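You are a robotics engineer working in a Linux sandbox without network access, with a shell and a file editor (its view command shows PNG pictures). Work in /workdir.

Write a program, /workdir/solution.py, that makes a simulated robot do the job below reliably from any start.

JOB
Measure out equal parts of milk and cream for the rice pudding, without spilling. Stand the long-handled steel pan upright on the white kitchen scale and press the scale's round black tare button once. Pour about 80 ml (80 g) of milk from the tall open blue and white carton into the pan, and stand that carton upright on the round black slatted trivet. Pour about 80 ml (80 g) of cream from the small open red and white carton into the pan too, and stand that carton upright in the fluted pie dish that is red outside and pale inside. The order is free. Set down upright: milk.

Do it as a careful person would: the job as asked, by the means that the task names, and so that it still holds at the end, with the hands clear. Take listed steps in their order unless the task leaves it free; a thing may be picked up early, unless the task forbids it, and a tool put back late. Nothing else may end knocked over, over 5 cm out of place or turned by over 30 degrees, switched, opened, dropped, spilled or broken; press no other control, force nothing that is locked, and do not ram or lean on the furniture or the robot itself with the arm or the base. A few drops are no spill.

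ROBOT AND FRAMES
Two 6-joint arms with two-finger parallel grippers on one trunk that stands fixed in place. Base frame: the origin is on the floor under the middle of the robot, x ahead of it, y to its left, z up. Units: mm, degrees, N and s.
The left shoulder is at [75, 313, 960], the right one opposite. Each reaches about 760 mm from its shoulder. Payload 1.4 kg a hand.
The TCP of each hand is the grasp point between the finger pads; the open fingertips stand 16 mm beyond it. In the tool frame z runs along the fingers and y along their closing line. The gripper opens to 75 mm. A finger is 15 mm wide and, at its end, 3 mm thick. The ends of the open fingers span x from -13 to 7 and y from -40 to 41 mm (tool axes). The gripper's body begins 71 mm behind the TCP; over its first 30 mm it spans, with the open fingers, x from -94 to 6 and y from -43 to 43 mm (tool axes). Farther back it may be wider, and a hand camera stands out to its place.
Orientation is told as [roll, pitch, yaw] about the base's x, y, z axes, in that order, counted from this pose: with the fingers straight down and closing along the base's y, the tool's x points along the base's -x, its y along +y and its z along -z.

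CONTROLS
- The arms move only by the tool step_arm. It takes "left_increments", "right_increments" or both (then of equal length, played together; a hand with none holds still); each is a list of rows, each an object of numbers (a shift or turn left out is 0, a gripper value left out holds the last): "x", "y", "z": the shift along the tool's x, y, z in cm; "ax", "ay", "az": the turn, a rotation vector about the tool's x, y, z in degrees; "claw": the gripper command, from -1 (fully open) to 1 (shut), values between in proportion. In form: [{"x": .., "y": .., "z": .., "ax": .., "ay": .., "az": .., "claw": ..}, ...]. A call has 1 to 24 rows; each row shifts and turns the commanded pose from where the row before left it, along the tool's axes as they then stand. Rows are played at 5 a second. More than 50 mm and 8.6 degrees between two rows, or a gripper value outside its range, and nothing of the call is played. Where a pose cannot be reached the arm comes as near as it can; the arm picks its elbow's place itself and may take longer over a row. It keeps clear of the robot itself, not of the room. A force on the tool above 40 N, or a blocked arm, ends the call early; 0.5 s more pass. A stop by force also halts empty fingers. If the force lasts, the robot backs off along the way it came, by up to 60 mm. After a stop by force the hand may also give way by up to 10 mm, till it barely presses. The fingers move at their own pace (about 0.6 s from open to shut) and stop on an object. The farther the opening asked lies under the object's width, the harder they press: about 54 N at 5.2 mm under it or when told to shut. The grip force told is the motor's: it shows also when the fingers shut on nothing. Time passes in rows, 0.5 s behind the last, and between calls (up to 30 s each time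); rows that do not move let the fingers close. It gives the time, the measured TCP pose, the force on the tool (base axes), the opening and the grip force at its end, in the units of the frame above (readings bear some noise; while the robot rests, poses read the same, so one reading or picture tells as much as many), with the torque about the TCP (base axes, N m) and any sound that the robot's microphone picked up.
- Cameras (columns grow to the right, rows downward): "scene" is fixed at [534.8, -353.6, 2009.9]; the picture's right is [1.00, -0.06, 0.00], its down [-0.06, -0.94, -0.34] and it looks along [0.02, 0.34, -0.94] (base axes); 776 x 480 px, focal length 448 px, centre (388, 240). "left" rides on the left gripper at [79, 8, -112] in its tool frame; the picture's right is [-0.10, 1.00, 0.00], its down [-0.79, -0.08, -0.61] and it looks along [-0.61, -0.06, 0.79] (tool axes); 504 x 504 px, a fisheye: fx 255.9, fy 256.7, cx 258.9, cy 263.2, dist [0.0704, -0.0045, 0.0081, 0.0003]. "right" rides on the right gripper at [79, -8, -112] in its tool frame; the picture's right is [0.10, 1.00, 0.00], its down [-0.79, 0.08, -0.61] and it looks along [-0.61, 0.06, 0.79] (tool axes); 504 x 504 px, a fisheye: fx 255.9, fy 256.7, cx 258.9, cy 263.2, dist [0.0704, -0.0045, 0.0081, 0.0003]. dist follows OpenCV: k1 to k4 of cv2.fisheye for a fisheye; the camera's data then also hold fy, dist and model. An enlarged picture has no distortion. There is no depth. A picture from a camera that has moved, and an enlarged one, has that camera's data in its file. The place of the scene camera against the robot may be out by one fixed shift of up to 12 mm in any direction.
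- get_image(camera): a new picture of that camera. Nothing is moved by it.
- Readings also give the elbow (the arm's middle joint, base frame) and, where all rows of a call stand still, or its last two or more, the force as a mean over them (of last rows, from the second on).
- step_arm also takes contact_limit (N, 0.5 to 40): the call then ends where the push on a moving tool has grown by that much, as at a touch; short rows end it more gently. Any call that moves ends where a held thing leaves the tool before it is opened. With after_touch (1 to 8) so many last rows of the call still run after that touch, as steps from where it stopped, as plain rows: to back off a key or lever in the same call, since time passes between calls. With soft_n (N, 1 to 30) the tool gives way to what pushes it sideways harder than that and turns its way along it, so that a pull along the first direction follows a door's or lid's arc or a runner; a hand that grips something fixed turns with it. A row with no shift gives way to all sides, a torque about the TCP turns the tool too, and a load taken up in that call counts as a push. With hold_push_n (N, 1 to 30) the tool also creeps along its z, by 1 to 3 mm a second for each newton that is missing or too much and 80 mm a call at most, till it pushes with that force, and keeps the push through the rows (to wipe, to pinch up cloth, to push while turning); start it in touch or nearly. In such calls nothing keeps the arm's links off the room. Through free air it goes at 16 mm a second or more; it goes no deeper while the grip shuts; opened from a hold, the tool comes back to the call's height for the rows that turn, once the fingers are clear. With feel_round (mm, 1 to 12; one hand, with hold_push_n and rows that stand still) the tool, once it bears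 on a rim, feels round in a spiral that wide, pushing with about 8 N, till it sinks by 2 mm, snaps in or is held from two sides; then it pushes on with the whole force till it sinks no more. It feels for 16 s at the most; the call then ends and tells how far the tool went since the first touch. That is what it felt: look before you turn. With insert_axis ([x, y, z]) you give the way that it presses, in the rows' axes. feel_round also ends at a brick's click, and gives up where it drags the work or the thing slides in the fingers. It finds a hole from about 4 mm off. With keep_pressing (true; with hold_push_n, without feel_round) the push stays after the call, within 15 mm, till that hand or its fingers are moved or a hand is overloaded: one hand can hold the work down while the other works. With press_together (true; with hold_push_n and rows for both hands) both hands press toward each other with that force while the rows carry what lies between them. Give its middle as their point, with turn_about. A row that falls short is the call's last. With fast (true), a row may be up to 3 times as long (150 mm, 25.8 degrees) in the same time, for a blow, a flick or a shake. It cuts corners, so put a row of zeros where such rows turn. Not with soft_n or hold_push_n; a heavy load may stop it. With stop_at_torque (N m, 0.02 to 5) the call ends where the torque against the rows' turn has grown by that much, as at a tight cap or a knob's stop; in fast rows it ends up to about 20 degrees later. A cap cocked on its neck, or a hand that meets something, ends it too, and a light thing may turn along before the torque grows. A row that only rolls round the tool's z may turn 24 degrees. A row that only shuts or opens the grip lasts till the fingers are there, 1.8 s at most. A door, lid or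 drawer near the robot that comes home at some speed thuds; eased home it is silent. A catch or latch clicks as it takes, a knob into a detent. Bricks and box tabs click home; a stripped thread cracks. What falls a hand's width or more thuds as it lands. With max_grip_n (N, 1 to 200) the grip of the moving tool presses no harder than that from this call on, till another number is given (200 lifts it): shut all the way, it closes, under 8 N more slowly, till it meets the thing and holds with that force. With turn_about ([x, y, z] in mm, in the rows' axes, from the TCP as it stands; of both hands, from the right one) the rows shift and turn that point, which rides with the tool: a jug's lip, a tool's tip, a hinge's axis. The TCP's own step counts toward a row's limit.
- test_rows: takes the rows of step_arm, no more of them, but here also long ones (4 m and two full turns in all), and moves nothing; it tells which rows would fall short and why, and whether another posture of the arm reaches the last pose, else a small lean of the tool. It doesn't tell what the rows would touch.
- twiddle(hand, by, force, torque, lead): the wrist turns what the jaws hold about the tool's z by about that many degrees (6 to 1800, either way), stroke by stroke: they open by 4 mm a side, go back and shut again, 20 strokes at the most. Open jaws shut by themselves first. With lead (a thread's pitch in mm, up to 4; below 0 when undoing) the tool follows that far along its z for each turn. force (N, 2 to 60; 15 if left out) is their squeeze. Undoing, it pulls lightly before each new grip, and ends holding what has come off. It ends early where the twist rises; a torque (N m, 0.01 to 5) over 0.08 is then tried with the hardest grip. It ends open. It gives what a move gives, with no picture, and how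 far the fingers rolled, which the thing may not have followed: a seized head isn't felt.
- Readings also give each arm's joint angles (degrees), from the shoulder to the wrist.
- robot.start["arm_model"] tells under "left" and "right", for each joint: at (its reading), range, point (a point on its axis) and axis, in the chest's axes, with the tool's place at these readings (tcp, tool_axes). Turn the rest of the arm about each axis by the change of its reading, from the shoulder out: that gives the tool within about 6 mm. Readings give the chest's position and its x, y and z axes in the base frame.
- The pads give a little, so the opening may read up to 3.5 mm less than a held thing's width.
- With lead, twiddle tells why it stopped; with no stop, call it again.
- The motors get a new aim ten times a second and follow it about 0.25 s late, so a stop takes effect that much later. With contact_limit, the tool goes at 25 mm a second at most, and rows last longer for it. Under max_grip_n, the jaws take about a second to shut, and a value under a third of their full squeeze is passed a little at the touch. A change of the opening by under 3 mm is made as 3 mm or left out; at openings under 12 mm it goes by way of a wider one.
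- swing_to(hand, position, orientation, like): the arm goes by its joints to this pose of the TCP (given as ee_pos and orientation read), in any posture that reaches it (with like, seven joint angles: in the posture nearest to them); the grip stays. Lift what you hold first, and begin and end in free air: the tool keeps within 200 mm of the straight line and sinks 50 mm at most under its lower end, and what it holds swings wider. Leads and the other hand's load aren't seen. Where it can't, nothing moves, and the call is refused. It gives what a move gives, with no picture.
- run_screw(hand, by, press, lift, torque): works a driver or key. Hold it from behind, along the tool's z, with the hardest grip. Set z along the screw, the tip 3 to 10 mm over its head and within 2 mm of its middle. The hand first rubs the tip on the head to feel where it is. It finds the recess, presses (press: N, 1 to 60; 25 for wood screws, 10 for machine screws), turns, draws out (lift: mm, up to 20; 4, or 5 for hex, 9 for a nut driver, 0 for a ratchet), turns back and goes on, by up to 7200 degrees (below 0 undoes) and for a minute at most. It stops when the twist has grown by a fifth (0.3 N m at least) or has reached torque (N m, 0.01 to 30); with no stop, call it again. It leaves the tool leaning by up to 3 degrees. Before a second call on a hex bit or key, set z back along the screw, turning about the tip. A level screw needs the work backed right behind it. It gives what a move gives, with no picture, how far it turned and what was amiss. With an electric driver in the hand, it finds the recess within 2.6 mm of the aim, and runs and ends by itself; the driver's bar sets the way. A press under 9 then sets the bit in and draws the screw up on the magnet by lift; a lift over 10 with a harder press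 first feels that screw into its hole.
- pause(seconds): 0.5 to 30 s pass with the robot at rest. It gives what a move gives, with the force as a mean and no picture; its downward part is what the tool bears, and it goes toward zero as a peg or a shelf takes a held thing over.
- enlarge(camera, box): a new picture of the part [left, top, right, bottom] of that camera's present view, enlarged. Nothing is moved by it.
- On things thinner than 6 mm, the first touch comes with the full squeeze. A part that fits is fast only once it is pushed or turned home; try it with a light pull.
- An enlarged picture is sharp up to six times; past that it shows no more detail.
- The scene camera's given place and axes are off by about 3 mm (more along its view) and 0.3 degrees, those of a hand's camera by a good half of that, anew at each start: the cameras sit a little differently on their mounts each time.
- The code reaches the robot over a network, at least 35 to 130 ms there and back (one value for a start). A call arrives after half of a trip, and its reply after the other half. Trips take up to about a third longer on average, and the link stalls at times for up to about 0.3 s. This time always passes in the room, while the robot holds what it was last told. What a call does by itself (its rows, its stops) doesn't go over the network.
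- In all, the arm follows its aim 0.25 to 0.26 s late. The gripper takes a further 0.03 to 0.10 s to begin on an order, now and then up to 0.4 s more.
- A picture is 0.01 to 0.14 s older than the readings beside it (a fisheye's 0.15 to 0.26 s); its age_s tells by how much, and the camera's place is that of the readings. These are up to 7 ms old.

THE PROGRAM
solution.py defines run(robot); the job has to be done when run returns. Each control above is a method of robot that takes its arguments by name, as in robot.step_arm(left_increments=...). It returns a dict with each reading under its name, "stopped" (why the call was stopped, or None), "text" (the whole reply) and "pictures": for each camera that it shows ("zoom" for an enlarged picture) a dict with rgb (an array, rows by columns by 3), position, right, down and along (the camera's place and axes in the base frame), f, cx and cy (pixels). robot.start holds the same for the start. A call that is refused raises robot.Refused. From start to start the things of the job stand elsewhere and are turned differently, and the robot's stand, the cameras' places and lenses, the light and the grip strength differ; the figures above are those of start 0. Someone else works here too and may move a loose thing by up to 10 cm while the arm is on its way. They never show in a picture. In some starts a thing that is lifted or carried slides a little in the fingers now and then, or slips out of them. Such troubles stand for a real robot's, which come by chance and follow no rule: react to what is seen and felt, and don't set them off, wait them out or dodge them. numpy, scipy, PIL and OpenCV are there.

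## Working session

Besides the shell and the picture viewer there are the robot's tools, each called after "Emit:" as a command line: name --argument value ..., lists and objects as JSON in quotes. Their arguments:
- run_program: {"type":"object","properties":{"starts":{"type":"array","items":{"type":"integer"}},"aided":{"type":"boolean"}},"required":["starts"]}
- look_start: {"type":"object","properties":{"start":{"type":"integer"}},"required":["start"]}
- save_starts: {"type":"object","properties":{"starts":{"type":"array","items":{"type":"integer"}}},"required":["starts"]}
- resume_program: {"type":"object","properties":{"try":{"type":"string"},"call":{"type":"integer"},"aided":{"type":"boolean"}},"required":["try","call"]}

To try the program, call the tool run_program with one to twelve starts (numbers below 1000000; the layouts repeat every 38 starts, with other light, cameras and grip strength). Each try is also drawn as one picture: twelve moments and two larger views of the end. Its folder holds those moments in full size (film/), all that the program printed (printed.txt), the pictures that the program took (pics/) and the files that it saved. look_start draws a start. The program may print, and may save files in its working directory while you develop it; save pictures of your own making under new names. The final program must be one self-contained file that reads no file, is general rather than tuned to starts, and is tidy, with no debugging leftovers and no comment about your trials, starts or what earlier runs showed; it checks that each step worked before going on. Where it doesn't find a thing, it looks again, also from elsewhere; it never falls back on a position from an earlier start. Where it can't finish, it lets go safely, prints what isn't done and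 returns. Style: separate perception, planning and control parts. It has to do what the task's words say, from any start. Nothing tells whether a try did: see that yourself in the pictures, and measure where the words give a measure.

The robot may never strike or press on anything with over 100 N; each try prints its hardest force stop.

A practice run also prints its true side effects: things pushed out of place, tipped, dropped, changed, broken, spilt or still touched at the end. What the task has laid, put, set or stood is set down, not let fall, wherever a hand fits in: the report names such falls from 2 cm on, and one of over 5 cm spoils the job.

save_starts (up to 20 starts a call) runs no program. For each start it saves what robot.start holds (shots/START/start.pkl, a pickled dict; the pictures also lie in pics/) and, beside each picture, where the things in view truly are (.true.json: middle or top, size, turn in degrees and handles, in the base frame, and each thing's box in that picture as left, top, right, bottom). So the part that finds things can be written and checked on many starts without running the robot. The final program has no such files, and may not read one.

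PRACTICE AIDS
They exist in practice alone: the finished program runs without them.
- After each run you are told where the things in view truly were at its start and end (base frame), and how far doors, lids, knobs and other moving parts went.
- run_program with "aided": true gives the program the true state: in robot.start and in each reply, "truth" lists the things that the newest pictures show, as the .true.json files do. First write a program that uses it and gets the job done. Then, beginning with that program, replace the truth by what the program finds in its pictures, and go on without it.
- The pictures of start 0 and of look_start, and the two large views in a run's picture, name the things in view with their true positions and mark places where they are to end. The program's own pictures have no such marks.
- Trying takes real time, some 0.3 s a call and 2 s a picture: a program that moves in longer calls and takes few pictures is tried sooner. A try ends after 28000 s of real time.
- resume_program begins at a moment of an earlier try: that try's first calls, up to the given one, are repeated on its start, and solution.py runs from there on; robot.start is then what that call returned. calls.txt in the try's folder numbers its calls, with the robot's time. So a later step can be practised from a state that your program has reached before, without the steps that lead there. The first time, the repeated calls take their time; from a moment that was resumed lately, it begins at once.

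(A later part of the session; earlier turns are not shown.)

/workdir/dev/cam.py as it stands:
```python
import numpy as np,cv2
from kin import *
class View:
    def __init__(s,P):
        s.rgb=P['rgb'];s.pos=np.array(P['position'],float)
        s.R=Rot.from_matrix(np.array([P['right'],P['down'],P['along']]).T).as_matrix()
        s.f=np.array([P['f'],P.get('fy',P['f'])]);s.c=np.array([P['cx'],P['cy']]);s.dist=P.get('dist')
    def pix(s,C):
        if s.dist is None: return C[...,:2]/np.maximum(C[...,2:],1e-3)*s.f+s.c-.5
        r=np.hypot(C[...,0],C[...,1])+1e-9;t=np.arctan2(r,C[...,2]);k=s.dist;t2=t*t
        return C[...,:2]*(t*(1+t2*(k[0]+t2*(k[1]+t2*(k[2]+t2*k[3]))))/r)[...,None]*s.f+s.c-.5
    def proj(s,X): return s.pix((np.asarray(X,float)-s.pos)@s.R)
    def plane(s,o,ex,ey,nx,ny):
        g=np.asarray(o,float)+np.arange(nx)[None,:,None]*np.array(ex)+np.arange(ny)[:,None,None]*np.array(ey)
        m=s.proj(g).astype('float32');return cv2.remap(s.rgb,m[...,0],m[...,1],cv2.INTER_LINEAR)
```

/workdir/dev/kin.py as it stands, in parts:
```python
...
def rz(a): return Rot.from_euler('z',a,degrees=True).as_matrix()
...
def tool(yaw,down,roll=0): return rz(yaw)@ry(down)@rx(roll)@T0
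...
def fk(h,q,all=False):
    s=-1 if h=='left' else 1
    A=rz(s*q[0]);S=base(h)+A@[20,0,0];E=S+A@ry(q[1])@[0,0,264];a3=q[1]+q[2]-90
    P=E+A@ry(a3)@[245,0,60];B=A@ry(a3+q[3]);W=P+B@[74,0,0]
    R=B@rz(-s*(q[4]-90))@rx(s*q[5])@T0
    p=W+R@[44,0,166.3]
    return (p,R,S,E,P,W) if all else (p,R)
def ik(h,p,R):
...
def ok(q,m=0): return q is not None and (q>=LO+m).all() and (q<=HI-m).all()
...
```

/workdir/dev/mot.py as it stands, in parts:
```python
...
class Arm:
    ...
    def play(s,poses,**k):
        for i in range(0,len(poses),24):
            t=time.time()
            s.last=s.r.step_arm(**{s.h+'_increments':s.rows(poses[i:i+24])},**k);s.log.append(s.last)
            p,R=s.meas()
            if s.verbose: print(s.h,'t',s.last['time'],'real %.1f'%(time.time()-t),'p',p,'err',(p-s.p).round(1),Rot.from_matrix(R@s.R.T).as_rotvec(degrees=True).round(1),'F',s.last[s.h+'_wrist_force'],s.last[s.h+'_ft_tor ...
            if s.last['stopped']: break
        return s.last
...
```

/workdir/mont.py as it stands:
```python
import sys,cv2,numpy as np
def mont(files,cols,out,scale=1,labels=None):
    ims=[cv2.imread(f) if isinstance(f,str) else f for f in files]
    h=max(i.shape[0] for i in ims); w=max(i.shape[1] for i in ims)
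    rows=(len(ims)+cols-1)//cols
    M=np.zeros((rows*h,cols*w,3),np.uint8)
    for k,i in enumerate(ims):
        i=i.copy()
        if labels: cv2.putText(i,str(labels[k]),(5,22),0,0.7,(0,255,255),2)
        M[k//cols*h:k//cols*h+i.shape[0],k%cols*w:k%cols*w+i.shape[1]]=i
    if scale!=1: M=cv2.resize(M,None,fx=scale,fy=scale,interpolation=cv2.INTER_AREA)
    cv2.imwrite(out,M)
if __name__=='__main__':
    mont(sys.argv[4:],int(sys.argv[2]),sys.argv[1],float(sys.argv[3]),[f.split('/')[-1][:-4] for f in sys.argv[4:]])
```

Emit:
run_program --starts '[0,13]' --aided true

```text
start 0: the program ran to its end; ended at 113 s after 118 calls; force stops 0; side effects: none; picture: runs/005_start0/film.png
truly, at the start (base frame, mm): milk pan middle [488.0, 326.0, 949.0], turned 90.0 degrees; kitchen scale pan top [588.0, -20.0, 918.0], turned -90.0 degrees; kitchen scale tare button middle [484.0, -75.0, 919.0], slid to -0.0 (shut 0.0, open 2.0); milk carton middle [633.0, 146.0, 1016.0], turned -35.0 degrees; trivet middle [616.0, 330.0, 909.0], turned -90.0 degrees; heavy cream carton middle [537.0, -383.0, 966.0], turned 95.0 degrees; pie dish middle [739.0, -264.0, 922.0], turned -93.0 degrees; lid middle [450.0, 650.0, 905.0], turned -90.0 degrees; lid middle [450.0, 750.0, 905.0], turned -90.0 degrees; dish cupboard drawer middle [596.0, -276.0, 779.0], slid to -0.0 (shut 0.0, open 465.0); salt shaker middle [666.0, 606.0, 935.0], turned -90.0 degrees; cinnamon sugar jar middle [694.0, 470.0, 981.0], turned -90.0 degrees; kitchen scale middle [570.0, -20.0, 909.0], turned -90.0 degrees; left pantry cupboard door middle [401.0, 648.0, 510.0], turned to 0.0 degrees (shut 0.0, open 108.0); slow cooker dial middle [703.0, 350.0, 943.0], turned to 0.0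 degrees (shut 0.0, open 180.0); mixing bowl middle [711.0, 726.0, 974.0], turned -90.0 degrees
truly, at the end (base frame, mm): milk pan middle [488.0, 326.0, 949.0], turned 90.0 degrees; kitchen scale pan top [588.0, -20.0, 918.0], turned -90.0 degrees; kitchen scale tare button middle [484.0, -75.0, 919.0], slid to -0.0 (shut 0.0, open 2.0); milk carton middle [633.0, 146.0, 1016.0], turned -35.0 degrees; trivet middle [616.0, 330.0, 909.0], turned -90.0 degrees; heavy cream carton middle [537.0, -383.0, 966.0], turned 95.0 degrees; pie dish middle [739.0, -264.0, 922.0], turned -93.0 degrees; slow cooker dial middle [703.0, 350.0, 943.0], turned to 0.0 degrees (shut 0.0, open 180.0); cinnamon sugar jar middle [694.0, 470.0, 981.0], turned -90.0 degrees; lid middle [450.0, 650.0, 905.0], turned -90.0 degrees; kitchen scale middle [570.0, -20.0, 909.0], turned -90.0 degrees
truly, parts that move: kitchen scale tare button slides from 0 (shut) to 2 (open) mm: -0 at the start, -0 to -0 on the way, -0 at the end; dish cupboard drawer slides from 0 (shut) to 465 (open) mm: -0 at the start, -0 to -0 on the way, -0 at the end; left pantry cupboard door turns from 0 (shut) to 108 (open) degrees: 0 at the start, 0 to 0 on the way, 0 at the end; slow cooker dial turns from 0 (shut) to 180 (open) degrees: 0 at the start, 0 to 0 on the way, 0 at the end
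dict_keys(['stopped', 'text', 'taken', 'truth', 'pictures'])

start 13: the program ran to its end; ended at 115 s after 118 calls; force stops 0; side effects: none; picture: runs/005_start13/film.png
truly, at the start (base frame, mm): milk pan middle [483.0, 325.0, 949.0], turned 90.0 degrees; kitchen scale pan top [588.0, -20.0, 918.0], turned -90.0 degrees; kitchen scale tare button middle [484.0, -75.0, 919.0], slid to -0.0 (shut 0.0, open 2.0); milk carton middle [625.0, 137.0, 1016.0], turned -66.0 degrees; trivet middle [615.0, 330.0, 909.0], turned -90.0 degrees; heavy cream carton middle [526.0, -268.0, 966.0], turned -119.0 degrees; pie dish middle [735.0, -296.0, 922.0], turned -95.0 degrees; lid middle [450.0, 750.0, 905.0], turned -90.0 degrees; dish cupboard drawer middle [596.0, -276.0, 779.0], slid to -0.0 (shut 0.0, open 465.0); salt shaker middle [666.0, 606.0, 935.0], turned -90.0 degrees; kitchen scale middle [570.0, -20.0, 909.0], turned -90.0 degrees; cinnamon sugar jar middle [694.0, 470.0, 981.0], turned -90.0 degrees; left pantry cupboard door middle [401.0, 648.0, 510.0], turned to 0.0 degrees (shut 0.0, open 108.0); slow cooker dial middle [703.0, 350.0, 943.0], turned to 0.0 degrees (shut 0.0, open 180.0); mixing bowl middle [711.0, 726.0, 974.0], turned -90.0 degrees; mesh strainer middle [670.0, 759.0, 1018.0], turned -38.0 degrees
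truly, at the end (base frame, mm): milk pan middle [483.0, 325.0, 949.0], turned 90.0 degrees; kitchen scale pan top [588.0, -20.0, 918.0], turned -90.0 degrees; kitchen scale tare button middle [484.0, -75.0, 919.0], slid to -0.0 (shut 0.0, open 2.0); milk carton middle [625.0, 137.0, 1016.0], turned -66.0 degrees; trivet middle [615.0, 330.0, 909.0], turned -90.0 degrees; heavy cream carton middle [526.0, -268.0, 966.0], turned -119.0 degrees; pie dish middle [735.0, -296.0, 922.0], turned -95.0 degrees; slow cooker dial middle [703.0, 350.0, 943.0], turned to 0.0 degrees (shut 0.0, open 180.0); kitchen scale middle [570.0, -20.0, 909.0], turned -90.0 degrees; lid middle [450.0, 650.0, 905.0], turned -90.0 degrees; cinnamon sugar jar middle [694.0, 470.0, 981.0], turned -90.0 degrees
truly, parts that move: kitchen scale tare button slides from 0 (shut) to 2 (open) mm: -0 at the start, -0 to -0 on the way, -0 at the end; dish cupboard drawer slides from 0 (shut) to 465 (open) mm: -0 at the start, -0 to -0 on the way, -0 at the end; left pantry cupboard door turns from 0 (shut) to 108 (open) degrees: 0 at the start, 0 to 0 on the way, 0 at the end; slow cooker dial turns from 0 (shut) to 180 (open) degrees: 0 at the start, 0 to 0 on the way, 0 at the end
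dict_keys(['stopped', 'text', 'taken', 'truth', 'pictures'])
```

```bash
cd /workdir; cat > dev/mod0.py <<'E'
from cam import *
def seg(a,b,step=8):
    a,b=np.array(a,float),np.array(b,float);n=max(2,int(np.linalg.norm(b-a)/step));t=(np.arange(n)+.5)/n
    return a+(b-a)*t[:,None],np.tile((b-a)/np.linalg.norm(b-a),(n,1))
def arc(c,r,a0=0,a1=360,step=8):
    n=max(3,int(np.radians(a1-a0)*r/step));a=np.radians(a0+(a1-a0)*(np.arange(n)+.5)/n)
    return np.array(c)+r*np.c_[np.cos(a),np.sin(a),0*a],np.c_[-np.sin(a),np.cos(a),0*a]
def rect(cx,cy,w,h,z,r=0,step=8):
    o=[];w/=2;h/=2
    for k,(sx,sy) in enumerate([(1,1),(-1,1),(-1,-1),(1,-1)]):
        if r:o.append(arc([cx+sx*(w-r),cy+sy*(h-r),z],r,90*k,90*k+90,step))
    o+=[seg([cx+w,cy-h+r,z],[cx+w,cy+h-r,z],step),seg([cx+w-r,cy+h,z],[cx-w+r,cy+h,z],step),seg([cx-w,cy+h-r,z],[cx-w,cy-h+r,z],step),seg([cx-w+r,cy-h,z],[cx+w-r,cy-h,z],step)]
    return o
def box(w,h):
    o=rect(0,0,w,w,h)+rect(0,0,w,w,0)
    return o+[seg([sx*w/2,sy*w/2,0],[sx*w/2,sy*w/2,h]) for sx in(1,-1) for sy in (1,-1)]
M={'kitchen scale':rect(0,0,170,220,18,17)+rect(0,-86,60,24,18)+[arc([55,-86,21],9,step=4)],'milk carton':box(66,220),'heavy cream carton':box(53,120),'pie dish':[arc([0,0,45],125)],'trivet':[arc([0,0,18],90)],'milk pan':[arc([-76,3,76],68),seg([10,3,58],[140,3,90])]}
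def draw(v,truth,k=1):
    im=cv2.resize(v.rgb[...,::-1],None,fx=k,fy=k,interpolation=cv2.INTER_CUBIC)
    for t in truth:
        if t['name'] in M:
            P=np.vstack([p for p,_ in M[t['name']]])@rz(t['yaw']).T+[t['centre'][0],t['centre'][1],900]
            for u in (v.proj(P)+.5)*k-.5:
                if abs(u).max()<3000: cv2.circle(im,tuple(int(round(x)) for x in u),1,(0,255,0),-1)
    return im
E
python3 -c "
import sys;sys.path.insert(0,'dev')
from mod0 import *
import pickle
from mont import mont
ims=[]
for s in (0,13):
    st,pics=pickle.load(open(f'runs/005_start{s}/log.pkl','rb'))
    for i in ([0,11,17,19] if s==0 else [0,19,31,34]):
        h,a,r,c=pics[i];ims.append(draw(View(r['pictures'][h]),st['truth']))
mont(ims,4,'v/a.png')
"
```

```text
(no output)
```

View /workdir/v/a.png

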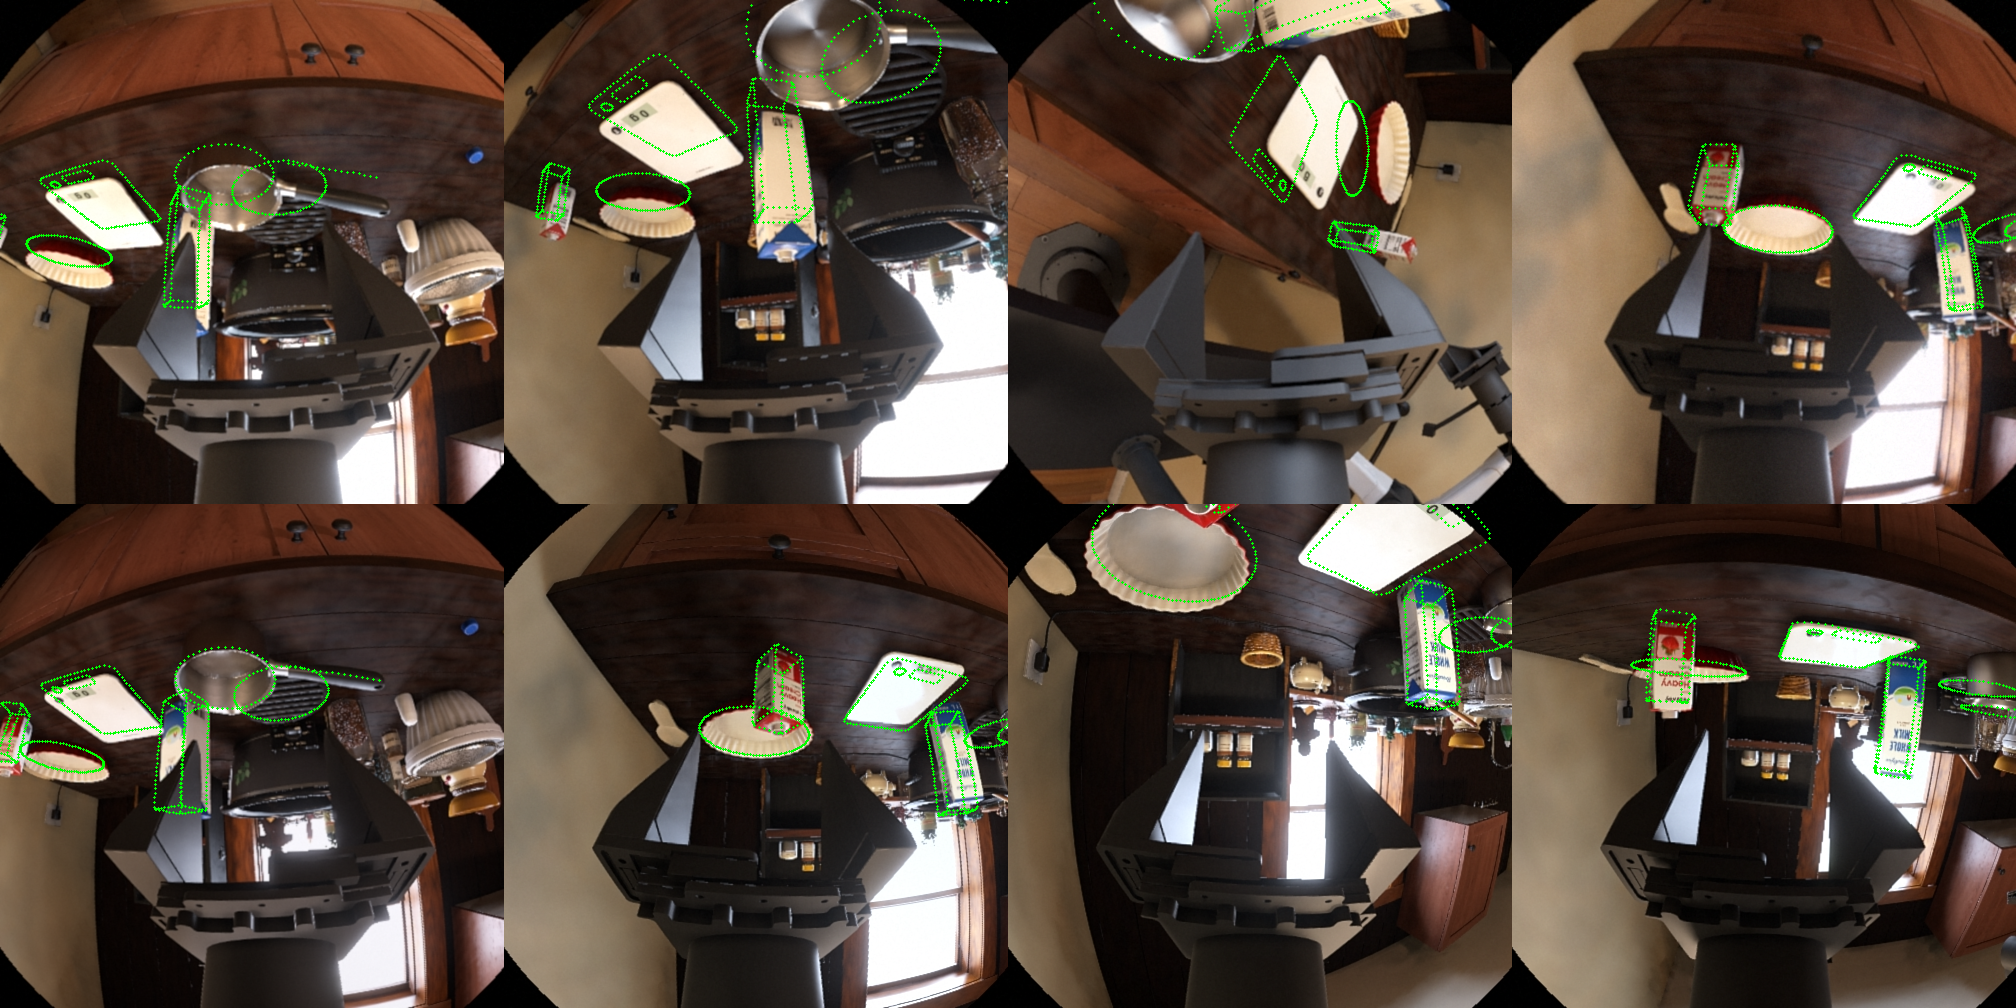

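```bash
cd /workdir; cat > dev/fit0.py <<'E'
from mod0 import *
import copy
from scipy.ndimage import map_coordinates
def cat(l): return np.vstack([p for p,_ in l]),np.vstack([t for _,t in l])
def outline(name,eye):
    if 'carton' in name:
        w,h=(66,220) if 'milk' in name else (53,120);r=w/2;o=[]
        N=[np.array(n) for n in[(1,0,0),(0,1,0),(-1,0,0),(0,-1,0)]];f=[eye@n>r for n in N];top=eye[2]>h
        for k in range(4):
            n,m=N[k],N[(k+1)%4]
            if f[k]!=f[(k+1)%4]: o.append(seg((n+m)*r,(n+m)*r+UP*h))
            if f[k]: o.append(seg((n-m)*r,(n+m)*r))
            if f[k]!=top: o.append(seg((n-m)*r+UP*h,(n+m)*r+UP*h))
        return cat(o)
    if name=='kitchen scale':
        P,T=cat(rect(0,0,170,220,18,17));n=np.cross(T,UP);P[((eye-P)*n).sum(1)>0,2]=ZB
        return cat([(P,T),arc([55,-86,21],9,step=4)])
    if name=='pie dish': return arc([0,0,45],124)
    if name=='milk pan': return arc([-76,3,76],68,-50,230)
ZB=6
def moved(v,d,c):
    w=copy.copy(v);r=Rot.from_rotvec(d[:3],degrees=True).as_matrix();w.R=r@v.R;w.pos=c+r@(v.pos-c)+d[3:6];return w
def gmask(v,p,R):
    m=np.zeros(v.rgb.shape[:2],np.uint8)
    for s in(1,-1):
        X=np.array([[x,s*y,z] for x,y,z in[(8,36,17),(-14,36,17),(8,42,17),(8,36,-60),(-70,36,-65),(8,62,-55),(-60,75,-60),(0,70,-75)]])
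        cv2.fillConvexPoly(m,cv2.convexHull(v.proj(p+X@R.T).astype('int32')),1)
    m[340:,100:440]=1
    return cv2.dilate(m,np.ones((7,7)))
def fit(v,truth,p,R,d0=None,names=('kitchen scale','milk carton','heavy cream carton','pie dish','milk pan')):
    P=[];T=[]
    for t in truth:
        if t['name'] in names:
            c=np.array([*t['centre'][:2],900]);r=rz(t['yaw']);a,b=outline(t['name'],(v.pos-c)@r);P.append(a@r.T+c);T.append(b@r.T)
    P=np.vstack(P);T=np.vstack(T);mask=gmask(v,p,R)
    I=cv2.GaussianBlur(v.rgb.astype('float32'),(0,0),.7);Lg=cv2.GaussianBlur(np.log(I+25),(0,0),1.5)
    gx=cv2.Sobel(Lg,-1,1,0)/8;gy=cv2.Sobel(Lg,-1,0,1)/8
    def geo(d):
        w=moved(v,d,p);u=w.proj(P);t=w.proj(P+T)-u;t/=np.linalg.norm(t,axis=1,keepdims=True)
        k=(np.hypot(*(u-252).T)<275)&(u.min(1)>3)&(u.max(1)<500);k[k]=mask[u[k,1].astype(int),u[k,0].astype(int)]==0
        return u,t,np.c_[-t[:,1],t[:,0]],k
    best=(-1,None)
    for a in np.arange(-9,9.1,.6):
        for b in np.arange(-9,9.1,.6):
            d=np.r_[v.R@[a,b,0],0,0,0];u,t,n,k=geo(d);x,y=u[k].round().astype(int).T
            g=np.linalg.norm(gx[y,x]*n[k,:1]+gy[y,x]*n[k,1:],axis=1)-np.linalg.norm(gx[y,x]*t[k,:1]+gy[y,x]*t[k,1:],axis=1)
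            s=np.minimum(g,.3).sum()
            if s>best[0]:best=(s,d)
    d=best[1]
    for rad in[10,8,6,5,4,3,3,2,2]:
        u,t,n,k=geo(d);o=np.arange(-rad-1,rad+1.1,.5)
        q=(u[k,None]+o[None,:,None]*n[k,None]).astype('float32');pr=cv2.remap(I,q[...,0],q[...,1],cv2.INTER_LINEAR)
        g=np.linalg.norm(pr[:,2:]-pr[:,:-2],axis=2);o=o[1:-1];j=np.clip((g*np.exp(-(o/rad)**2/2)).argmax(1),1,len(o)-2);i=np.arange(len(j))
        g0,g1,g2=g[i,j-1],g[i,j],g[i,j+1];e=o[j]+np.clip(.25*(g2-g0)/np.maximum(2*g1-g0-g2,1e-3),-.5,.5)
        J=np.array([((moved(v,d+np.eye(6)[m]*.01,p).proj(P)-u)*n).sum(1)[k]/.01 for m in range(6)]).T
        x=np.zeros(6);W0=np.diag(1/np.array([5,5,5,20,20,20.])**2)
        for it in range(4):
            r=e-J@x;w=np.minimum(g1/30,1)/(1+(r/(rad/4))**2)
            x=np.linalg.solve(J.T@(J*w[:,None])+W0,J.T@(w*e)-W0@d)
        d=d+x
    return d,np.mean(abs(r)<1),k.sum(),np.sqrt(np.diag(np.linalg.inv(J.T@(J*w[:,None])+W0)))
if __name__=='__main__':
    import pickle,sys
    np.set_printoptions(precision=1,suppress=True,linewidth=200)
    for s in sys.argv[1:]:
        st,pics=pickle.load(open(f'runs/005_start{s}/log.pkl','rb'));out=[]
        for h,a,r,c in pics:
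            v=View(r['pictures'][h]);p=np.array(a[h+'_ee_pos']);R=rpy(a[h+'_orientation'])
            d,q,n,sd=fit(v,st['truth'],p,R);qq=np.delete(a[h+'_joint angles'],2)
            q2=ik(h,p+d[3:],Rot.from_rotvec(d[:3],degrees=True).as_matrix()@R)
            out.append((h,qq,p,R,d,q,sd))
            print(h[0],qq.round().astype(int),'rot',d[:3],'t',d[3:],'%.2f'%q,n,'dq',q2-ik(h,p,R) if q2 is not None else None)
        pickle.dump(out,open(f'v/err{s}.pkl','wb'))
E
python3 dev/fit0.py 0 13 | sed 's/  */ /g'
```

```text
l [ 0 -11 78 79 90 0] rot [-1.3 7.6 0.6] t [ 12.6 -7. -15.4] 0.72 294 dq [ 0.9 8. -5.4 5. -0.3 2. ]
l [ -6 -9 75 83 73 -27] rot [-1.9 7.9 0.5] t [ 11.9 -13. -11.6] 0.62 300 dq [ 2.7 8.1 -6.5 5.4 0.5 3.5]
l [ 7 -9 75 83 107 27] rot [0.5 5.8 0.4] t [ 13.7 -2.2 -22.3] 0.70 161 dq [ 0.1 5.6 -0.9 1.3 0.1 0.5]
l [ 0 -11 77 79 90 0] rot [-1.2 7.6 0.4] t [ 13.1 -7.3 -15.7] 0.73 294 dq [ 1. 8.1 -5.6 5. -0.4 1.8]
l [ 6 -12 79 79 93 -25] rot [ 0.3 9.6 -0.3] t [ 9.1 -0.8 -0.8] 0.54 213 dq [ -0.5 11.5 -13.7 11.7 -0.9 -0.4]
l [ -6 -12 79 78 87 24] rot [-2. 7.4 -0.1] t [ 14. -4.3 -17.7] 0.71 264 dq [ 0.5 7.7 -4.4 4.2 -0.9 1. ]
l [ 0 -11 78 79 90 0] rot [-1.3 7.5 0.7] t [ 12.8 -6.6 -15.3] 0.72 292 dq [ 0.8 8. -5.5 5.1 -0.4 2. ]
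l [ 0 -26 96 60 90 0] rot [-1.3 7.7 0.2] t [ 16.8 -6.5 -20.9] 0.75 305 dq [ 0.9 7.9 -3.8 3.5 -0.2 1.7]
l [ 0 -5 86 79 90 0] rot [-1. 7.4 0.9] t [11.2 -7. -9.2] 0.77 189 dq [ 0.8 8.7 -7.1 5.8 -0.5 2. ]
l [ 0 -13 70 78 90 0] rot [-1.4 7.7 0.4] t [ 15.3 -7.3 -20.1] 0.74 308 dq [ 1.1 7.5 -4.6 4.7 -0.1 2.1]
l [31 -3 71 78 96 9] rot [2.5 7.3 0.1] t [ 13.6 10.5 -18.7] 0.64 288 dq [-4.3 6.9 -5. 5.4 -3.4 -2.9]
l [14 12 45 78 86 -4] rot [0.6 7.9 0. ] t [ 10.2 -1.6 -23. ] 0.68 364 dq [ -0.8 11. -13.9 10.7 -1.5 0.3]
l [ 8 28 18 75 80 -8] rot [-3.6 -4.2 -7. ] t [ 5.6 3.3 -29. ] 0.56 236 dq [ -4.2 -17.6 41.3 -27.4 -11.3 -2.7]
l [ 36 8 72 68 104 22] rot [1.7 5.1 0.4] t [18. 10.9 -2. ] 0.74 290 dq [ -3.9 7.7 -10.9 7.8 -3. -2.4]
l [ 29 -12 103 36 81 -6] rot [ 2.7 7.9 -0.4] t [ 11.9 5.2 -24.6] 0.73 324 dq [-2.8 7.4 -5.6 6.6 -3.3 -1.1]
l [ 57 -28 128 32 139 34] rot [3.5 8.4 0.7] t [15.4 8.2 -0.6] 0.55 358 dq [-7.1 6.5 -8.9 9. -7.8 -1.7]
l [ 51 -32 119 40 107 -47] rot [ 4.5 6.5 -0.8] t [ 16.6 8.4 -25.2] 0.68 331 dq [-7. 5.4 -1.8 3.2 -7.1 -3.7]
l [ 55 -36 125 38 110 -85] rot [11.8 1. 6.4] t [10.5 -8.8 2.9] 0.51 311 dq [ 4.6 12.9 -10.8 10.2 11.7 4.1]
l [ 0 -12 78 78 90 0] rot [-1.2 7.5 0.4] t [ 12. -7.7 -14.4] 0.71 298 dq [ 1.1 8. -5.8 5.3 -0.2 2. ]
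r [ 0 -11 78 79 90 0] rot [-3. 0.9 2.6] t [ 2.4 -6.8 6.4] 0.62 336 dq [-0.2 2.3 -4.1 2.6 0.9 -4. ]
r [ -6 -9 75 82 73 -26] rot [-2.5 0.3 2. ] t [ 3.7 -6.4 1.8] 0.61 300 dq [-0.2 1.9 -2.6 1.7 1. -3.3]
r [ 6 -9 75 83 107 26] rot [-2.5 1.3 2.9] t [ 9.7 -11.5 2.7] 0.76 207 dq [-2.2 2.6 -2.9 0.1 -0.6 -5.8]
r [ 0 -11 77 79 90 0] rot [-2.9 0.9 2.5] t [ 1.9 -5.4 6. ] 0.62 338 dq [ 0.1 2.2 -3.8 2.5 1.1 -3.6]
r [ 6 -12 79 79 93 -25] rot [-2.5 1.1 2.4] t [11. -9.3 6.6] 0.71 267 dq [-1.6 3.8 -5.1 2.4 -0.3 -4.7]
r [ -6 -12 79 79 87 24] rot [-2.3 0.7 3.8] t [ 6.8 -15.3 -0. ] 0.66 276 dq [-3. 2.7 -2.7 0.8 -1.8 -7. ]
r [ 0 -12 78 79 90 0] rot [-3.1 1. 2.1] t [ 1. -5.4 8.3] 0.64 339 dq [ 0.3 2.5 -4.8 3.3 1.6 -3.2]
r [ 0 -26 95 61 90 0] rot [-2.6 0.2 1.1] t [-2.4 -6.9 -1.4] 0.57 343 dq [-0.8 -0.4 0.4 0.2 0.2 -3.3]
r [ 0 -6 87 78 90 0] rot [-3. 1.2 2.6] t [-0.1 -2.3 11.4] 0.66 259 dq [ 1.3 2.1 -4.9 3.9 2.4 -2.2]
r [ 0 -13 70 78 90 0] rot [-2.8 -0.1 1.9] t [-0. -8.3 -6.1] 0.55 347 dq [-1.1 -1.3 2.9 -1.8 -0.1 -4.1]
r [31 -4 72 78 96 9] rot [-2.3 -1.3 2.8] t [ -2. -14.2 1.9] 0.64 335 dq [-1.6 -1.9 1.4 -0. -0.3 -5.1]
r [14 10 49 76 86 -4] rot [-2.6 -0.3 1.8] t [ 1.3 -8. 0.6] 0.58 358 dq [-0.8 0.7 -1.5 1.3 0.1 -3.6]
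r [ 8 25 25 76 80 -7] rot [-2. 0.2 2.3] t [ 5.2 -14.3 -0.9] 0.69 237 dq None
r [ 36 7 72 67 104 21] rot [-2.9 -0.6 1.7] t [-1.1 -4.5 5.5] 0.72 302 dq [ 0.5 0.6 -2.1 2.1 1.6 -2.6]
r [ 29 -13 103 35 81 -6] rot [-2.7 -1.5 1. ] t [-11.6 -11.8 4.3] 0.67 293 dq [ 0.1 -2.9 0.8 2.6 1.1 -3. ]
r [ 58 -29 128 30 140 33] rot [-3. -2.5 0.2] t [-6.9 -4.2 -8.2] 0.61 361 dq [ 3. -1.4 3.9 -2.5 4.5 -1.6]
r [ 51 -32 119 40 107 -47] rot [-2.8 -2.6 0.3] t [-14.4 -9.7 5.7] 0.75 260 dq [ 4.1 -3.2 0.8 2.8 5.3 -0.7]
r [ 55 -36 125 39 110 -85] rot [-2.9 -2.7 0.1] t [-11.4 -6.7 7.9] 0.75 218 dq [ 4.1 -2.1 -0.1 2.8 5.5 -0.6]
r [ 0 -12 79 78 90 0] rot [-3.1 0.8 2.1] t [-0.9 -2.9 6.8] 0.60 346 dq [ 1. 1.6 -3.5 2.7 2. -2.6]
l [ 0 -11 78 79 89 0] rot [ 1.8 1.5 -1.8] t [3.7 1.3 1.6] 0.70 333 dq [ 0.6 2.4 -3. 2.1 0.8 -2. ]
l [ -6 -9 76 82 73 -26] rot [ 1.6 1.5 -1.8] t [ 5.8 -1.4 1.9] 0.70 311 dq [ 1.4 3.2 -4. 2.6 1.2 -1.3]
l [ 7 -9 75 83 108 27] rot [ 3.1 0.3 -1.5] t [ 5.9 -4.6 -6.8] 0.70 175 dq [ 2.9 0.6 1.7 -1.6 3.3 -0.4]
l [ 0 -11 78 79 90 0] rot [ 1.8 1.4 -2. ] t [ 4.7 -0.6 0.7] 0.73 321 dq [ 1. 2.5 -2.8 1.8 0.9 -1.8]
l [ 6 -12 79 79 93 -25] rot [ 2. 2.7 -1.6] t [ 7.2 -0.4 6.1] 0.70 232 dq [ 0.7 4.9 -6.7 4.6 1. -1.7]
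l [ -6 -12 79 78 87 25] rot [ 1.3 1.4 -2.3] t [ 7.8 0.7 -3.4] 0.72 261 dq [ 0.5 2.7 -1.9 0.7 0.2 -2.3]
l [ 0 -12 78 79 90 0] rot [ 1.8 1.4 -1.8] t [4.7 0.6 0.9] 0.72 320 dq [ 0.7 2.4 -2.8 1.7 0.8 -1.9]
l [ 0 -26 95 61 90 0] rot [ 2.1 1.5 -1.3] t [ 4.7 -0.7 0.9] 0.74 330 dq [ 1.2 2.4 -2.5 1.6 1.3 -1.7]
l [ 0 -5 86 79 90 0] rot [ 1.6 1.2 -1.8] t [-1.3 -0. 3.8] 0.69 235 dq [ 1. 1.2 -2.2 2.2 1.2 -1.3]
l [ 0 -13 71 78 90 0] rot [ 2. 1.5 -1.4] t [3. 0.8 1.5] 0.71 339 dq [ 0.8 2.5 -3.3 2.4 1. -1.9]
l [31 -4 71 78 96 9] rot [ 2.4 0.5 -1.9] t [4.3 3.9 0.9] 0.70 317 dq [-0.5 2.1 -2.8 2.1 0.2 -3. ]
l [14 11 46 78 86 -4] rot [ 2.2 0.8 -1.4] t [ 1.8 -0.1 -2.7] 0.65 366 dq [ 0.5 2.2 -3.2 2.4 0.8 -2. ]
l [ 8 27 19 79 80 -7] rot [ 2. 0.8 -1. ] t [ 2.4 -0.4 -7.2] 0.69 278 dq [ 0.4 2.3 -3.1 2.2 0.7 -1.9]
l [ 36 8 73 68 105 22] rot [ 2.7 0.7 -2. ] t [3.9 3.8 0.5] 0.73 305 dq [-0.4 2. -3. 2.3 0.3 -3.1]
l [ 29 -12 103 36 82 -6] rot [ 2.9 -0. -1.1] t [ 2.4 0.7 -1.2] 0.74 354 dq [ 0.5 1.6 -2.2 2.3 1. -2.4]
l [ 58 -29 128 31 140 34] rot [ 2.9 -2.1 -0.8] t [ -0.3 4.9 -15.8] 0.55 384 dq [ 0.8 -1.4 5.8 -6.1 2.1 -4. ]
l [ 52 -32 119 40 108 -47] rot [ 2.8 -0.4 -0.8] t [-0.1 0.5 -1.6] 0.56 360 dq [ 0.8 0.7 -0.3 1. 1.2 -1.7]
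l [ 55 -36 125 38 110 -85] rot [ 3.4 -0.4 -1.2] t [4.6 2. 3.3] 0.74 317 dq [-1.2 1.2 -1.7 1.8 -0.4 -3.5]
l [ 1 -12 79 78 91 0] rot [ 1.9 1.5 -2. ] t [ 3.5 -0.3 2.4] 0.69 335 dq [ 1. 2.5 -3.3 2.3 1. -1.9]
r [ 0 -11 78 79 90 0] rot [ 2.8 0.7 -2.5] t [-5.5 -0.1 0.3] 0.67 341 dq [-1.5 -0.3 -0.2 1.2 -1.7 2.4]
r [ -6 -9 75 82 73 -26] rot [ 2.6 1.7 -2.6] t [-5.6 -0.6 4. ] 0.65 320 dq [-1.5 0.8 -2.2 2.7 -1.5 2.3]
r [ 6 -9 75 83 108 26] rot [ 2.5 -0.4 -2.5] t [ 8. 0.5 -7.6] 0.73 206 dq [-1.3 0.5 1.6 -2. -1.4 2.4]
r [ 0 -11 77 79 91 0] rot [ 2.8 0.7 -2.2] t [-4.3 0.6 -0. ] 0.67 346 dq [-1.4 -0.2 -0.2 1. -1.8 2.2]
r [ 6 -12 78 79 93 -25] rot [ 2.7 1.4 -2.8] t [-4.6 -0.8 2.9] 0.64 291 dq [-1.5 1.1 -2.6 2.7 -1.6 2.7]
r [ -6 -12 79 78 87 25] rot [ 3. 0.4 -2. ] t [-3.1 0.2 0.4] 0.66 273 dq [-1.7 -0.3 0.3 0.6 -2.2 2. ]
r [ 0 -12 78 79 90 0] rot [ 2.9 0.7 -2.4] t [-4.4 -0.5 -0.2] 0.67 344 dq [-1.7 -0.2 -0.1 1. -1.9 2.2]
r [ 0 -25 95 61 90 0] rot [ 3.3 0.7 -1.6] t [-5.6 0.3 -1.4] 0.67 343 dq [-1.7 -0.6 0.2 1.1 -2.2 2.4]
r [ 0 -5 86 79 90 0] rot [ 2.1 0.7 -2.9] t [-4. 0.8 2.3] 0.70 307 dq [-1.1 -0. -0.7 1.4 -1.4 2.4]
r [ -1 -12 69 79 90 0] rot [ 2.8 1.2 -1.6] t [-1.3 1.4 2.5] 0.68 347 dq [-1.1 1.6 -2.8 2.5 -1.6 2.3]
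r [31 -3 71 78 96 9] rot [ 2. 2. -2.2] t [-2.9 -4.8 2.1] 0.68 316 dq [-1.9 0.2 -1.3 1.9 -2.1 1.8]
r [14 10 48 77 86 -4] rot [ 2.7 1.7 -1.8] t [-6.6 -2.1 -1. ] 0.65 384 dq [-1.1 -0.9 0.9 0.8 -1.7 2.6]
r [ 8 26 21 78 80 -7] rot [ 3.4 2.2 -0.5] t [-2. -7.8 -1.9] 0.73 232 dq None
r [ 36 8 72 68 104 21] rot [ 1.9 2. -2.1] t [-2.5 -5.3 2.7] 0.78 306 dq [-1.5 0.1 -1.4 2.3 -2. 1.9]
r [ 29 -12 103 36 81 -7] rot [ 2. 2.9 -0.7] t [-11.7 -12.8 2.2] 0.71 304 dq [-2.6 -2.2 0.5 3.1 -3.4 1.4]
r [ 58 -28 129 30 140 33] rot [ 2.5 0.9 -0.5] t [-7.2 -7.2 -1.3] 0.62 362 dq [-0.4 -2.8 1.1 2. -1.3 2.5]
r [ 51 -32 119 40 107 -48] rot [ 1.7 1.9 -1.4] t [-20.9 -15.2 1.6] 0.69 258 dq [ 1.5 -4.4 0.2 5.1 0.8 3.9]
r [ 55 -36 125 38 110 -85] rot [ 1.5 1.6 -1.7] t [-14.8 -15.4 2.3] 0.79 208 dq [ 1.1 -3.6 -0.3 4.9 0.8 3.7]
r [ 0 -12 78 78 90 0] rot [ 2.7 0.7 -2.2] t [-5.8 1.1 0.4] 0.65 340 dq [-1.2 -0.4 -0.1 1.2 -1.6 2.4]
```

```bash
cd /workdir; cat > err1.py <<'E'
import sys;sys.path.insert(0,'dev')
from kin import *
import pickle
from scipy.optimize import least_squares
np.set_printoptions(precision=1,suppress=True,linewidth=200)
for s in (0,13):
    D=pickle.load(open(f'v/err{s}.pkl','rb'))
    for h in ('left','right'):
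        E=[e for e in D if e[0]==h]
        def pred(x,e):
            p0,R0=fk(h,e[1]);p,R=fk(h,e[1]+x);return np.r_[Rot.from_matrix(R@R0.T).as_rotvec(degrees=True),p-p0]
        f=lambda x:np.concatenate([(pred(x,e)-e[4])/[.4,.4,.4,4,4,4] for e in E])
        r=least_squares(f,np.zeros(6),loss='cauchy');res=np.array([pred(r.x,e)-e[4] for e in E])
        print(s,h,r.x,'med abs res',np.median(abs(res),0))
        for q in [[0,8,118,53,90,0],[0,60,60,20,90,0],[0,40,110,-20,90,0]]: print('   ',fk(h,np.array(q,float))[0],pred(r.x,(h,np.array(q,float))))
E
python3 err1.py
```

```text
0 left [ 0.4  8.1 -6.   5.4 -0.7  1.4] med abs res [0.1 0.2 0.2 2.6 5.3 4.2]
    [310.4 300.  884.9] [-0.6  7.6  1.   1.4 -4.8 -9.2]
    [671.6 300.  809.1] [ -1.3   7.6   0.3 -15.5  -7.1 -56.7]
    [580.  300.  791.9] [ -1.4   7.6   0.1  -6.3  -6.6 -51.3]
0 right [-0.   0.9 -1.8  1.5  1.  -3.2] med abs res [0.3 0.4 0.4 3.4 2.7 2.4]
    [ 310.4 -300.   884.9] [-1.   0.6  3.2  3.4 -5.6  3.6]
    [ 671.6 -300.   809.1] [-2.8  0.6  1.8  1.1 -5.8 -0.7]
    [ 580.  -300.   791.9] [-3.1  0.6  1.3  4.2 -5.8 -1.2]
13 left [ 0.6  2.1 -2.4  1.8  0.9 -2. ] med abs res [0.1 0.1 0.1 1.8 1.7 1.7]
    [310.4 300.  884.9] [ 0.9  1.4 -2.6  4.1  1.3  1.1]
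    [671.6 300.  809.1] [ 1.9  1.4 -1.6 -0.3 -2.7 -9.8]
    [580.  300.  791.9] [ 2.1  1.4 -1.2  3.6 -1.7 -9. ]
13 right [-1.3 -0.  -0.6  1.5 -1.7  2.4] med abs res [0.1 0.3 0.2 1.2 0.9 1.7]
    [ 310.4 -300.   884.9] [ 1.7  0.8 -3.7 -2.3  1.1  3.5]
    [ 671.6 -300.   809.1] [ 2.8  0.8 -2.1 -2.2 -7.   1.6]
    [ 580.  -300.   791.9] [ 2.9  0.8 -1.6 -0.6 -5.   0.2]
```

```bash
cd /workdir
cat > dev/mot2.py <<'E'
from mot import *
np.set_printoptions(precision=1,suppress=True,linewidth=200)
class CArm(Arm):
    verbose=False
    def __init__(s,robot,h,log,dq):
        super().__init__(robot,h,log);s.dq=np.array(dq);s.tp,s.tR=s.true();s.bias=np.zeros(6)
    def q(s): return np.delete(s.last[s.h+'_joint angles'],2)
    def true(s): return fk(s.h,s.q()+s.dq)
    def cmd(s,p,R):
        q=ik(s.h,p,R)
        assert q is not None and ok(q-s.dq,-1),(p,q)
        return fk(s.h,q-s.dq+s.bias)
    def path(s,poses,**k):
        r=s.play([s.cmd(*x) for x in poses],**k);s.tp,s.tR=poses[-1];return r
    def tline(s,p,R,mm=25,deg=5):
        p=np.array(p,float);v=Rot.from_matrix(s.tR.T@R).as_rotvec()
        n=int(max(np.linalg.norm(p-s.tp)/mm,np.degrees(np.linalg.norm(v))/deg))+1
        return [(s.tp+(p-s.tp)*t,s.tR@Rot.from_rotvec(v*t).as_matrix()) for t in np.arange(1,n+1)/n]
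    def to(s,p,R,mm=25,deg=5,**k): return s.path(s.tline(p,R,mm,deg),**k)
    def jto(s,p,R,step=3.5):
        a,b=ik(s.h,s.tp,s.tR),ik(s.h,np.array(p,float),R);n=int(abs(a-b).max()/step)+1
        return s.path([fk(s.h,a+(b-a)*t) for t in np.arange(1,n+1)/n])
    def trim(s,n=2,g=.8):
        for i in range(n):
            s.bias+=g*(ik(s.h,s.tp,s.tR)-s.dq-s.q());s.path([(s.tp,s.tR)]*2)
    def grip(s,c,n=4,**k):
        s.claw=c;return s.path([(s.tp,s.tR)]*n,**k)
    def say(s,tag,name=None):
        p,R=s.true();l=s.last;h=s.h;x=''
        if name:
            r=s.r.get_image(camera='scene');x=[(t['centre'],t['yaw'],t['tilt'],t['foot_top_z'][0],{k:v for k,v in t.items() if k not in('name','centre','size','yaw','tilt','foot_top_z','handles','box')}) for t in r['truth'] if t['name']==name]
        print(tag,l['time'],p,'err',p-s.tp,Rot.from_matrix(R@s.tR.T).as_rotvec(degrees=True),'F',l.get(h+'_mean force',l[h+'_wrist_force']),l[h+'_ft_torque'],'gap',l[h+'_finger_gap'],l[h+'_grasp_force'],l['stopped'] or '',x)
DQ={'left':[.6,2.1,-2.4,1.8,.9,-2],'right':[-1.3,0,-.6,1.5,-1.7,2.4]}
E
cat > solution.py <<'E'
import sys; sys.path.insert(0,'/workdir/dev')
from mot2 import *
def run(robot):
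    log=[]
    L=CArm(robot,'left',log,DQ['left']);R=CArm(robot,'right',log,DQ['right'])
    for A in (L,R): A.to(A.tp+[0,0,110],A.tR)
    L.jto([330,300,1150],tool(0,55));R.jto([330,-200,1150],tool(20,55))
    c=np.array([480,249,900.]);N='milk pan'
    for tag,p,T in [('handle',c+[0,108,61],tool(-90,50)),('rim',c+[0,-64,55],tool(0,55)),('rim2',c+rz(25)@[0,-64,55],tool(25,40))]:
        L.claw=-.3
        L.jto(p+[0,0,110],T);L.to(p+[0,0,35],T);L.trim();L.to(p,T,10);L.trim(1);L.say(tag+' at',N)
        robot.get_image(camera='left')
        L.grip(1,6);L.say('grip',N)
        L.to(p+[0,0,60],T,10);L.grip(1,4);L.say('lift',N);robot.get_image(camera='left');robot.get_image(camera='right')
        L.to(p+[-30,0,80],T);L.to(p+[0,0,60],T);L.grip(1,10);L.say('wave',N)
        L.to(p,T,8);L.grip(1,3);L.say('down',N);L.grip(-.3);L.to(p+[0,0,110],T);L.say('off',N)
E
```

```text
(no output)
```

Emit:
run_program --starts '[13]' --aided true

```text
start 13: the program crashed; ended at 8 s after 4 calls; force stops 0; side effects: none; picture: runs/006_start13/film.png
truly, at the start (base frame, mm): milk pan middle [483.0, 325.0, 949.0], turned 90.0 degrees; kitchen scale pan top [588.0, -20.0, 918.0], turned -90.0 degrees; kitchen scale tare button middle [484.0, -75.0, 919.0], slid to -0.0 (shut 0.0, open 2.0); milk carton middle [625.0, 137.0, 1016.0], turned -66.0 degrees; trivet middle [615.0, 330.0, 909.0], turned -90.0 degrees; heavy cream carton middle [526.0, -268.0, 966.0], turned -119.0 degrees; pie dish middle [735.0, -296.0, 922.0], turned -95.0 degrees; lid middle [450.0, 750.0, 905.0], turned -90.0 degrees; dish cupboard drawer middle [596.0, -276.0, 779.0], slid to -0.0 (shut 0.0, open 465.0); salt shaker middle [666.0, 606.0, 935.0], turned -90.0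 degrees; kitchen scale middle [570.0, -20.0, 909.0], turned -90.0 degrees; cinnamon sugar jar middle [694.0, 470.0, 981.0], turned -90.0 degrees; left pantry cupboard door middle [401.0, 648.0, 510.0], turned to 0.0 degrees (shut 0.0, open 108.0); slow cooker dial middle [703.0, 350.0, 943.0], turned to 0.0 degrees (shut 0.0, open 180.0); mixing bowl middle [711.0, 726.0, 974.0], turned -90.0 degrees; mesh strainer middle [670.0, 759.0, 1018.0], turned -38.0 degrees
truly, at the end (base frame, mm): milk pan middle [483.0, 325.0, 949.0], turned 90.0 degrees; kitchen scale pan top [588.0, -20.0, 918.0], turned -90.0 degrees; kitchen scale tare button middle [484.0, -75.0, 919.0], slid to -0.0 (shut 0.0, open 2.0); milk carton middle [625.0, 137.0, 1016.0], turned -66.0 degrees; trivet middle [615.0, 330.0, 909.0], turned -90.0 degrees; heavy cream carton middle [526.0, -268.0, 966.0], turned -119.0 degrees; pie dish middle [735.0, -296.0, 922.0], turned -95.0 degrees; kitchen scale middle [570.0, -20.0, 909.0], turned -90.0 degrees; slow cooker dial middle [703.0, 350.0, 943.0], turned to 0.0 degrees (shut 0.0, open 180.0); lid middle [450.0, 650.0, 905.0], turned -90.0 degrees; cinnamon sugar jar middle [694.0, 470.0, 981.0], turned -90.0 degrees
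truly, parts that move: kitchen scale tare button slides from 0 (shut) to 2 (open) mm: -0 at the start, -0 to -0 on the way, -0 at the end; dish cupboard drawer slides from 0 (shut) to 465 (open) mm: -0 at the start, -0 to -0 on the way, -0 at the end; left pantry cupboard door turns from 0 (shut) to 108 (open) degrees: 0 at the start, 0 to 0 on the way, 0 at the end; slow cooker dial turns from 0 (shut) to 180 (open) degrees: 0 at the start, 0 to 0 on the way, 0 at the end
Traceback (most recent call last):
  File "solution.py", line 11, in run
    L.jto(p+[0,0,110],T);L.to(p+[0,0,35],T);L.trim();L.to(p,T,10);L.trim(1);L.say(tag+' at',N)
    ~~~~~^^^^^^^^^^^^^^^
  File "/workdir/dev/mot2.py", line 21, in jto
    a,b=ik(s.h,s.tp,s.tR),ik(s.h,np.array(p,float),R);n=int(abs(a-b).max()/step)+1
                                                                ~^~
TypeError: unsupported operand type(s) for -: 'float' and 'NoneType'
```

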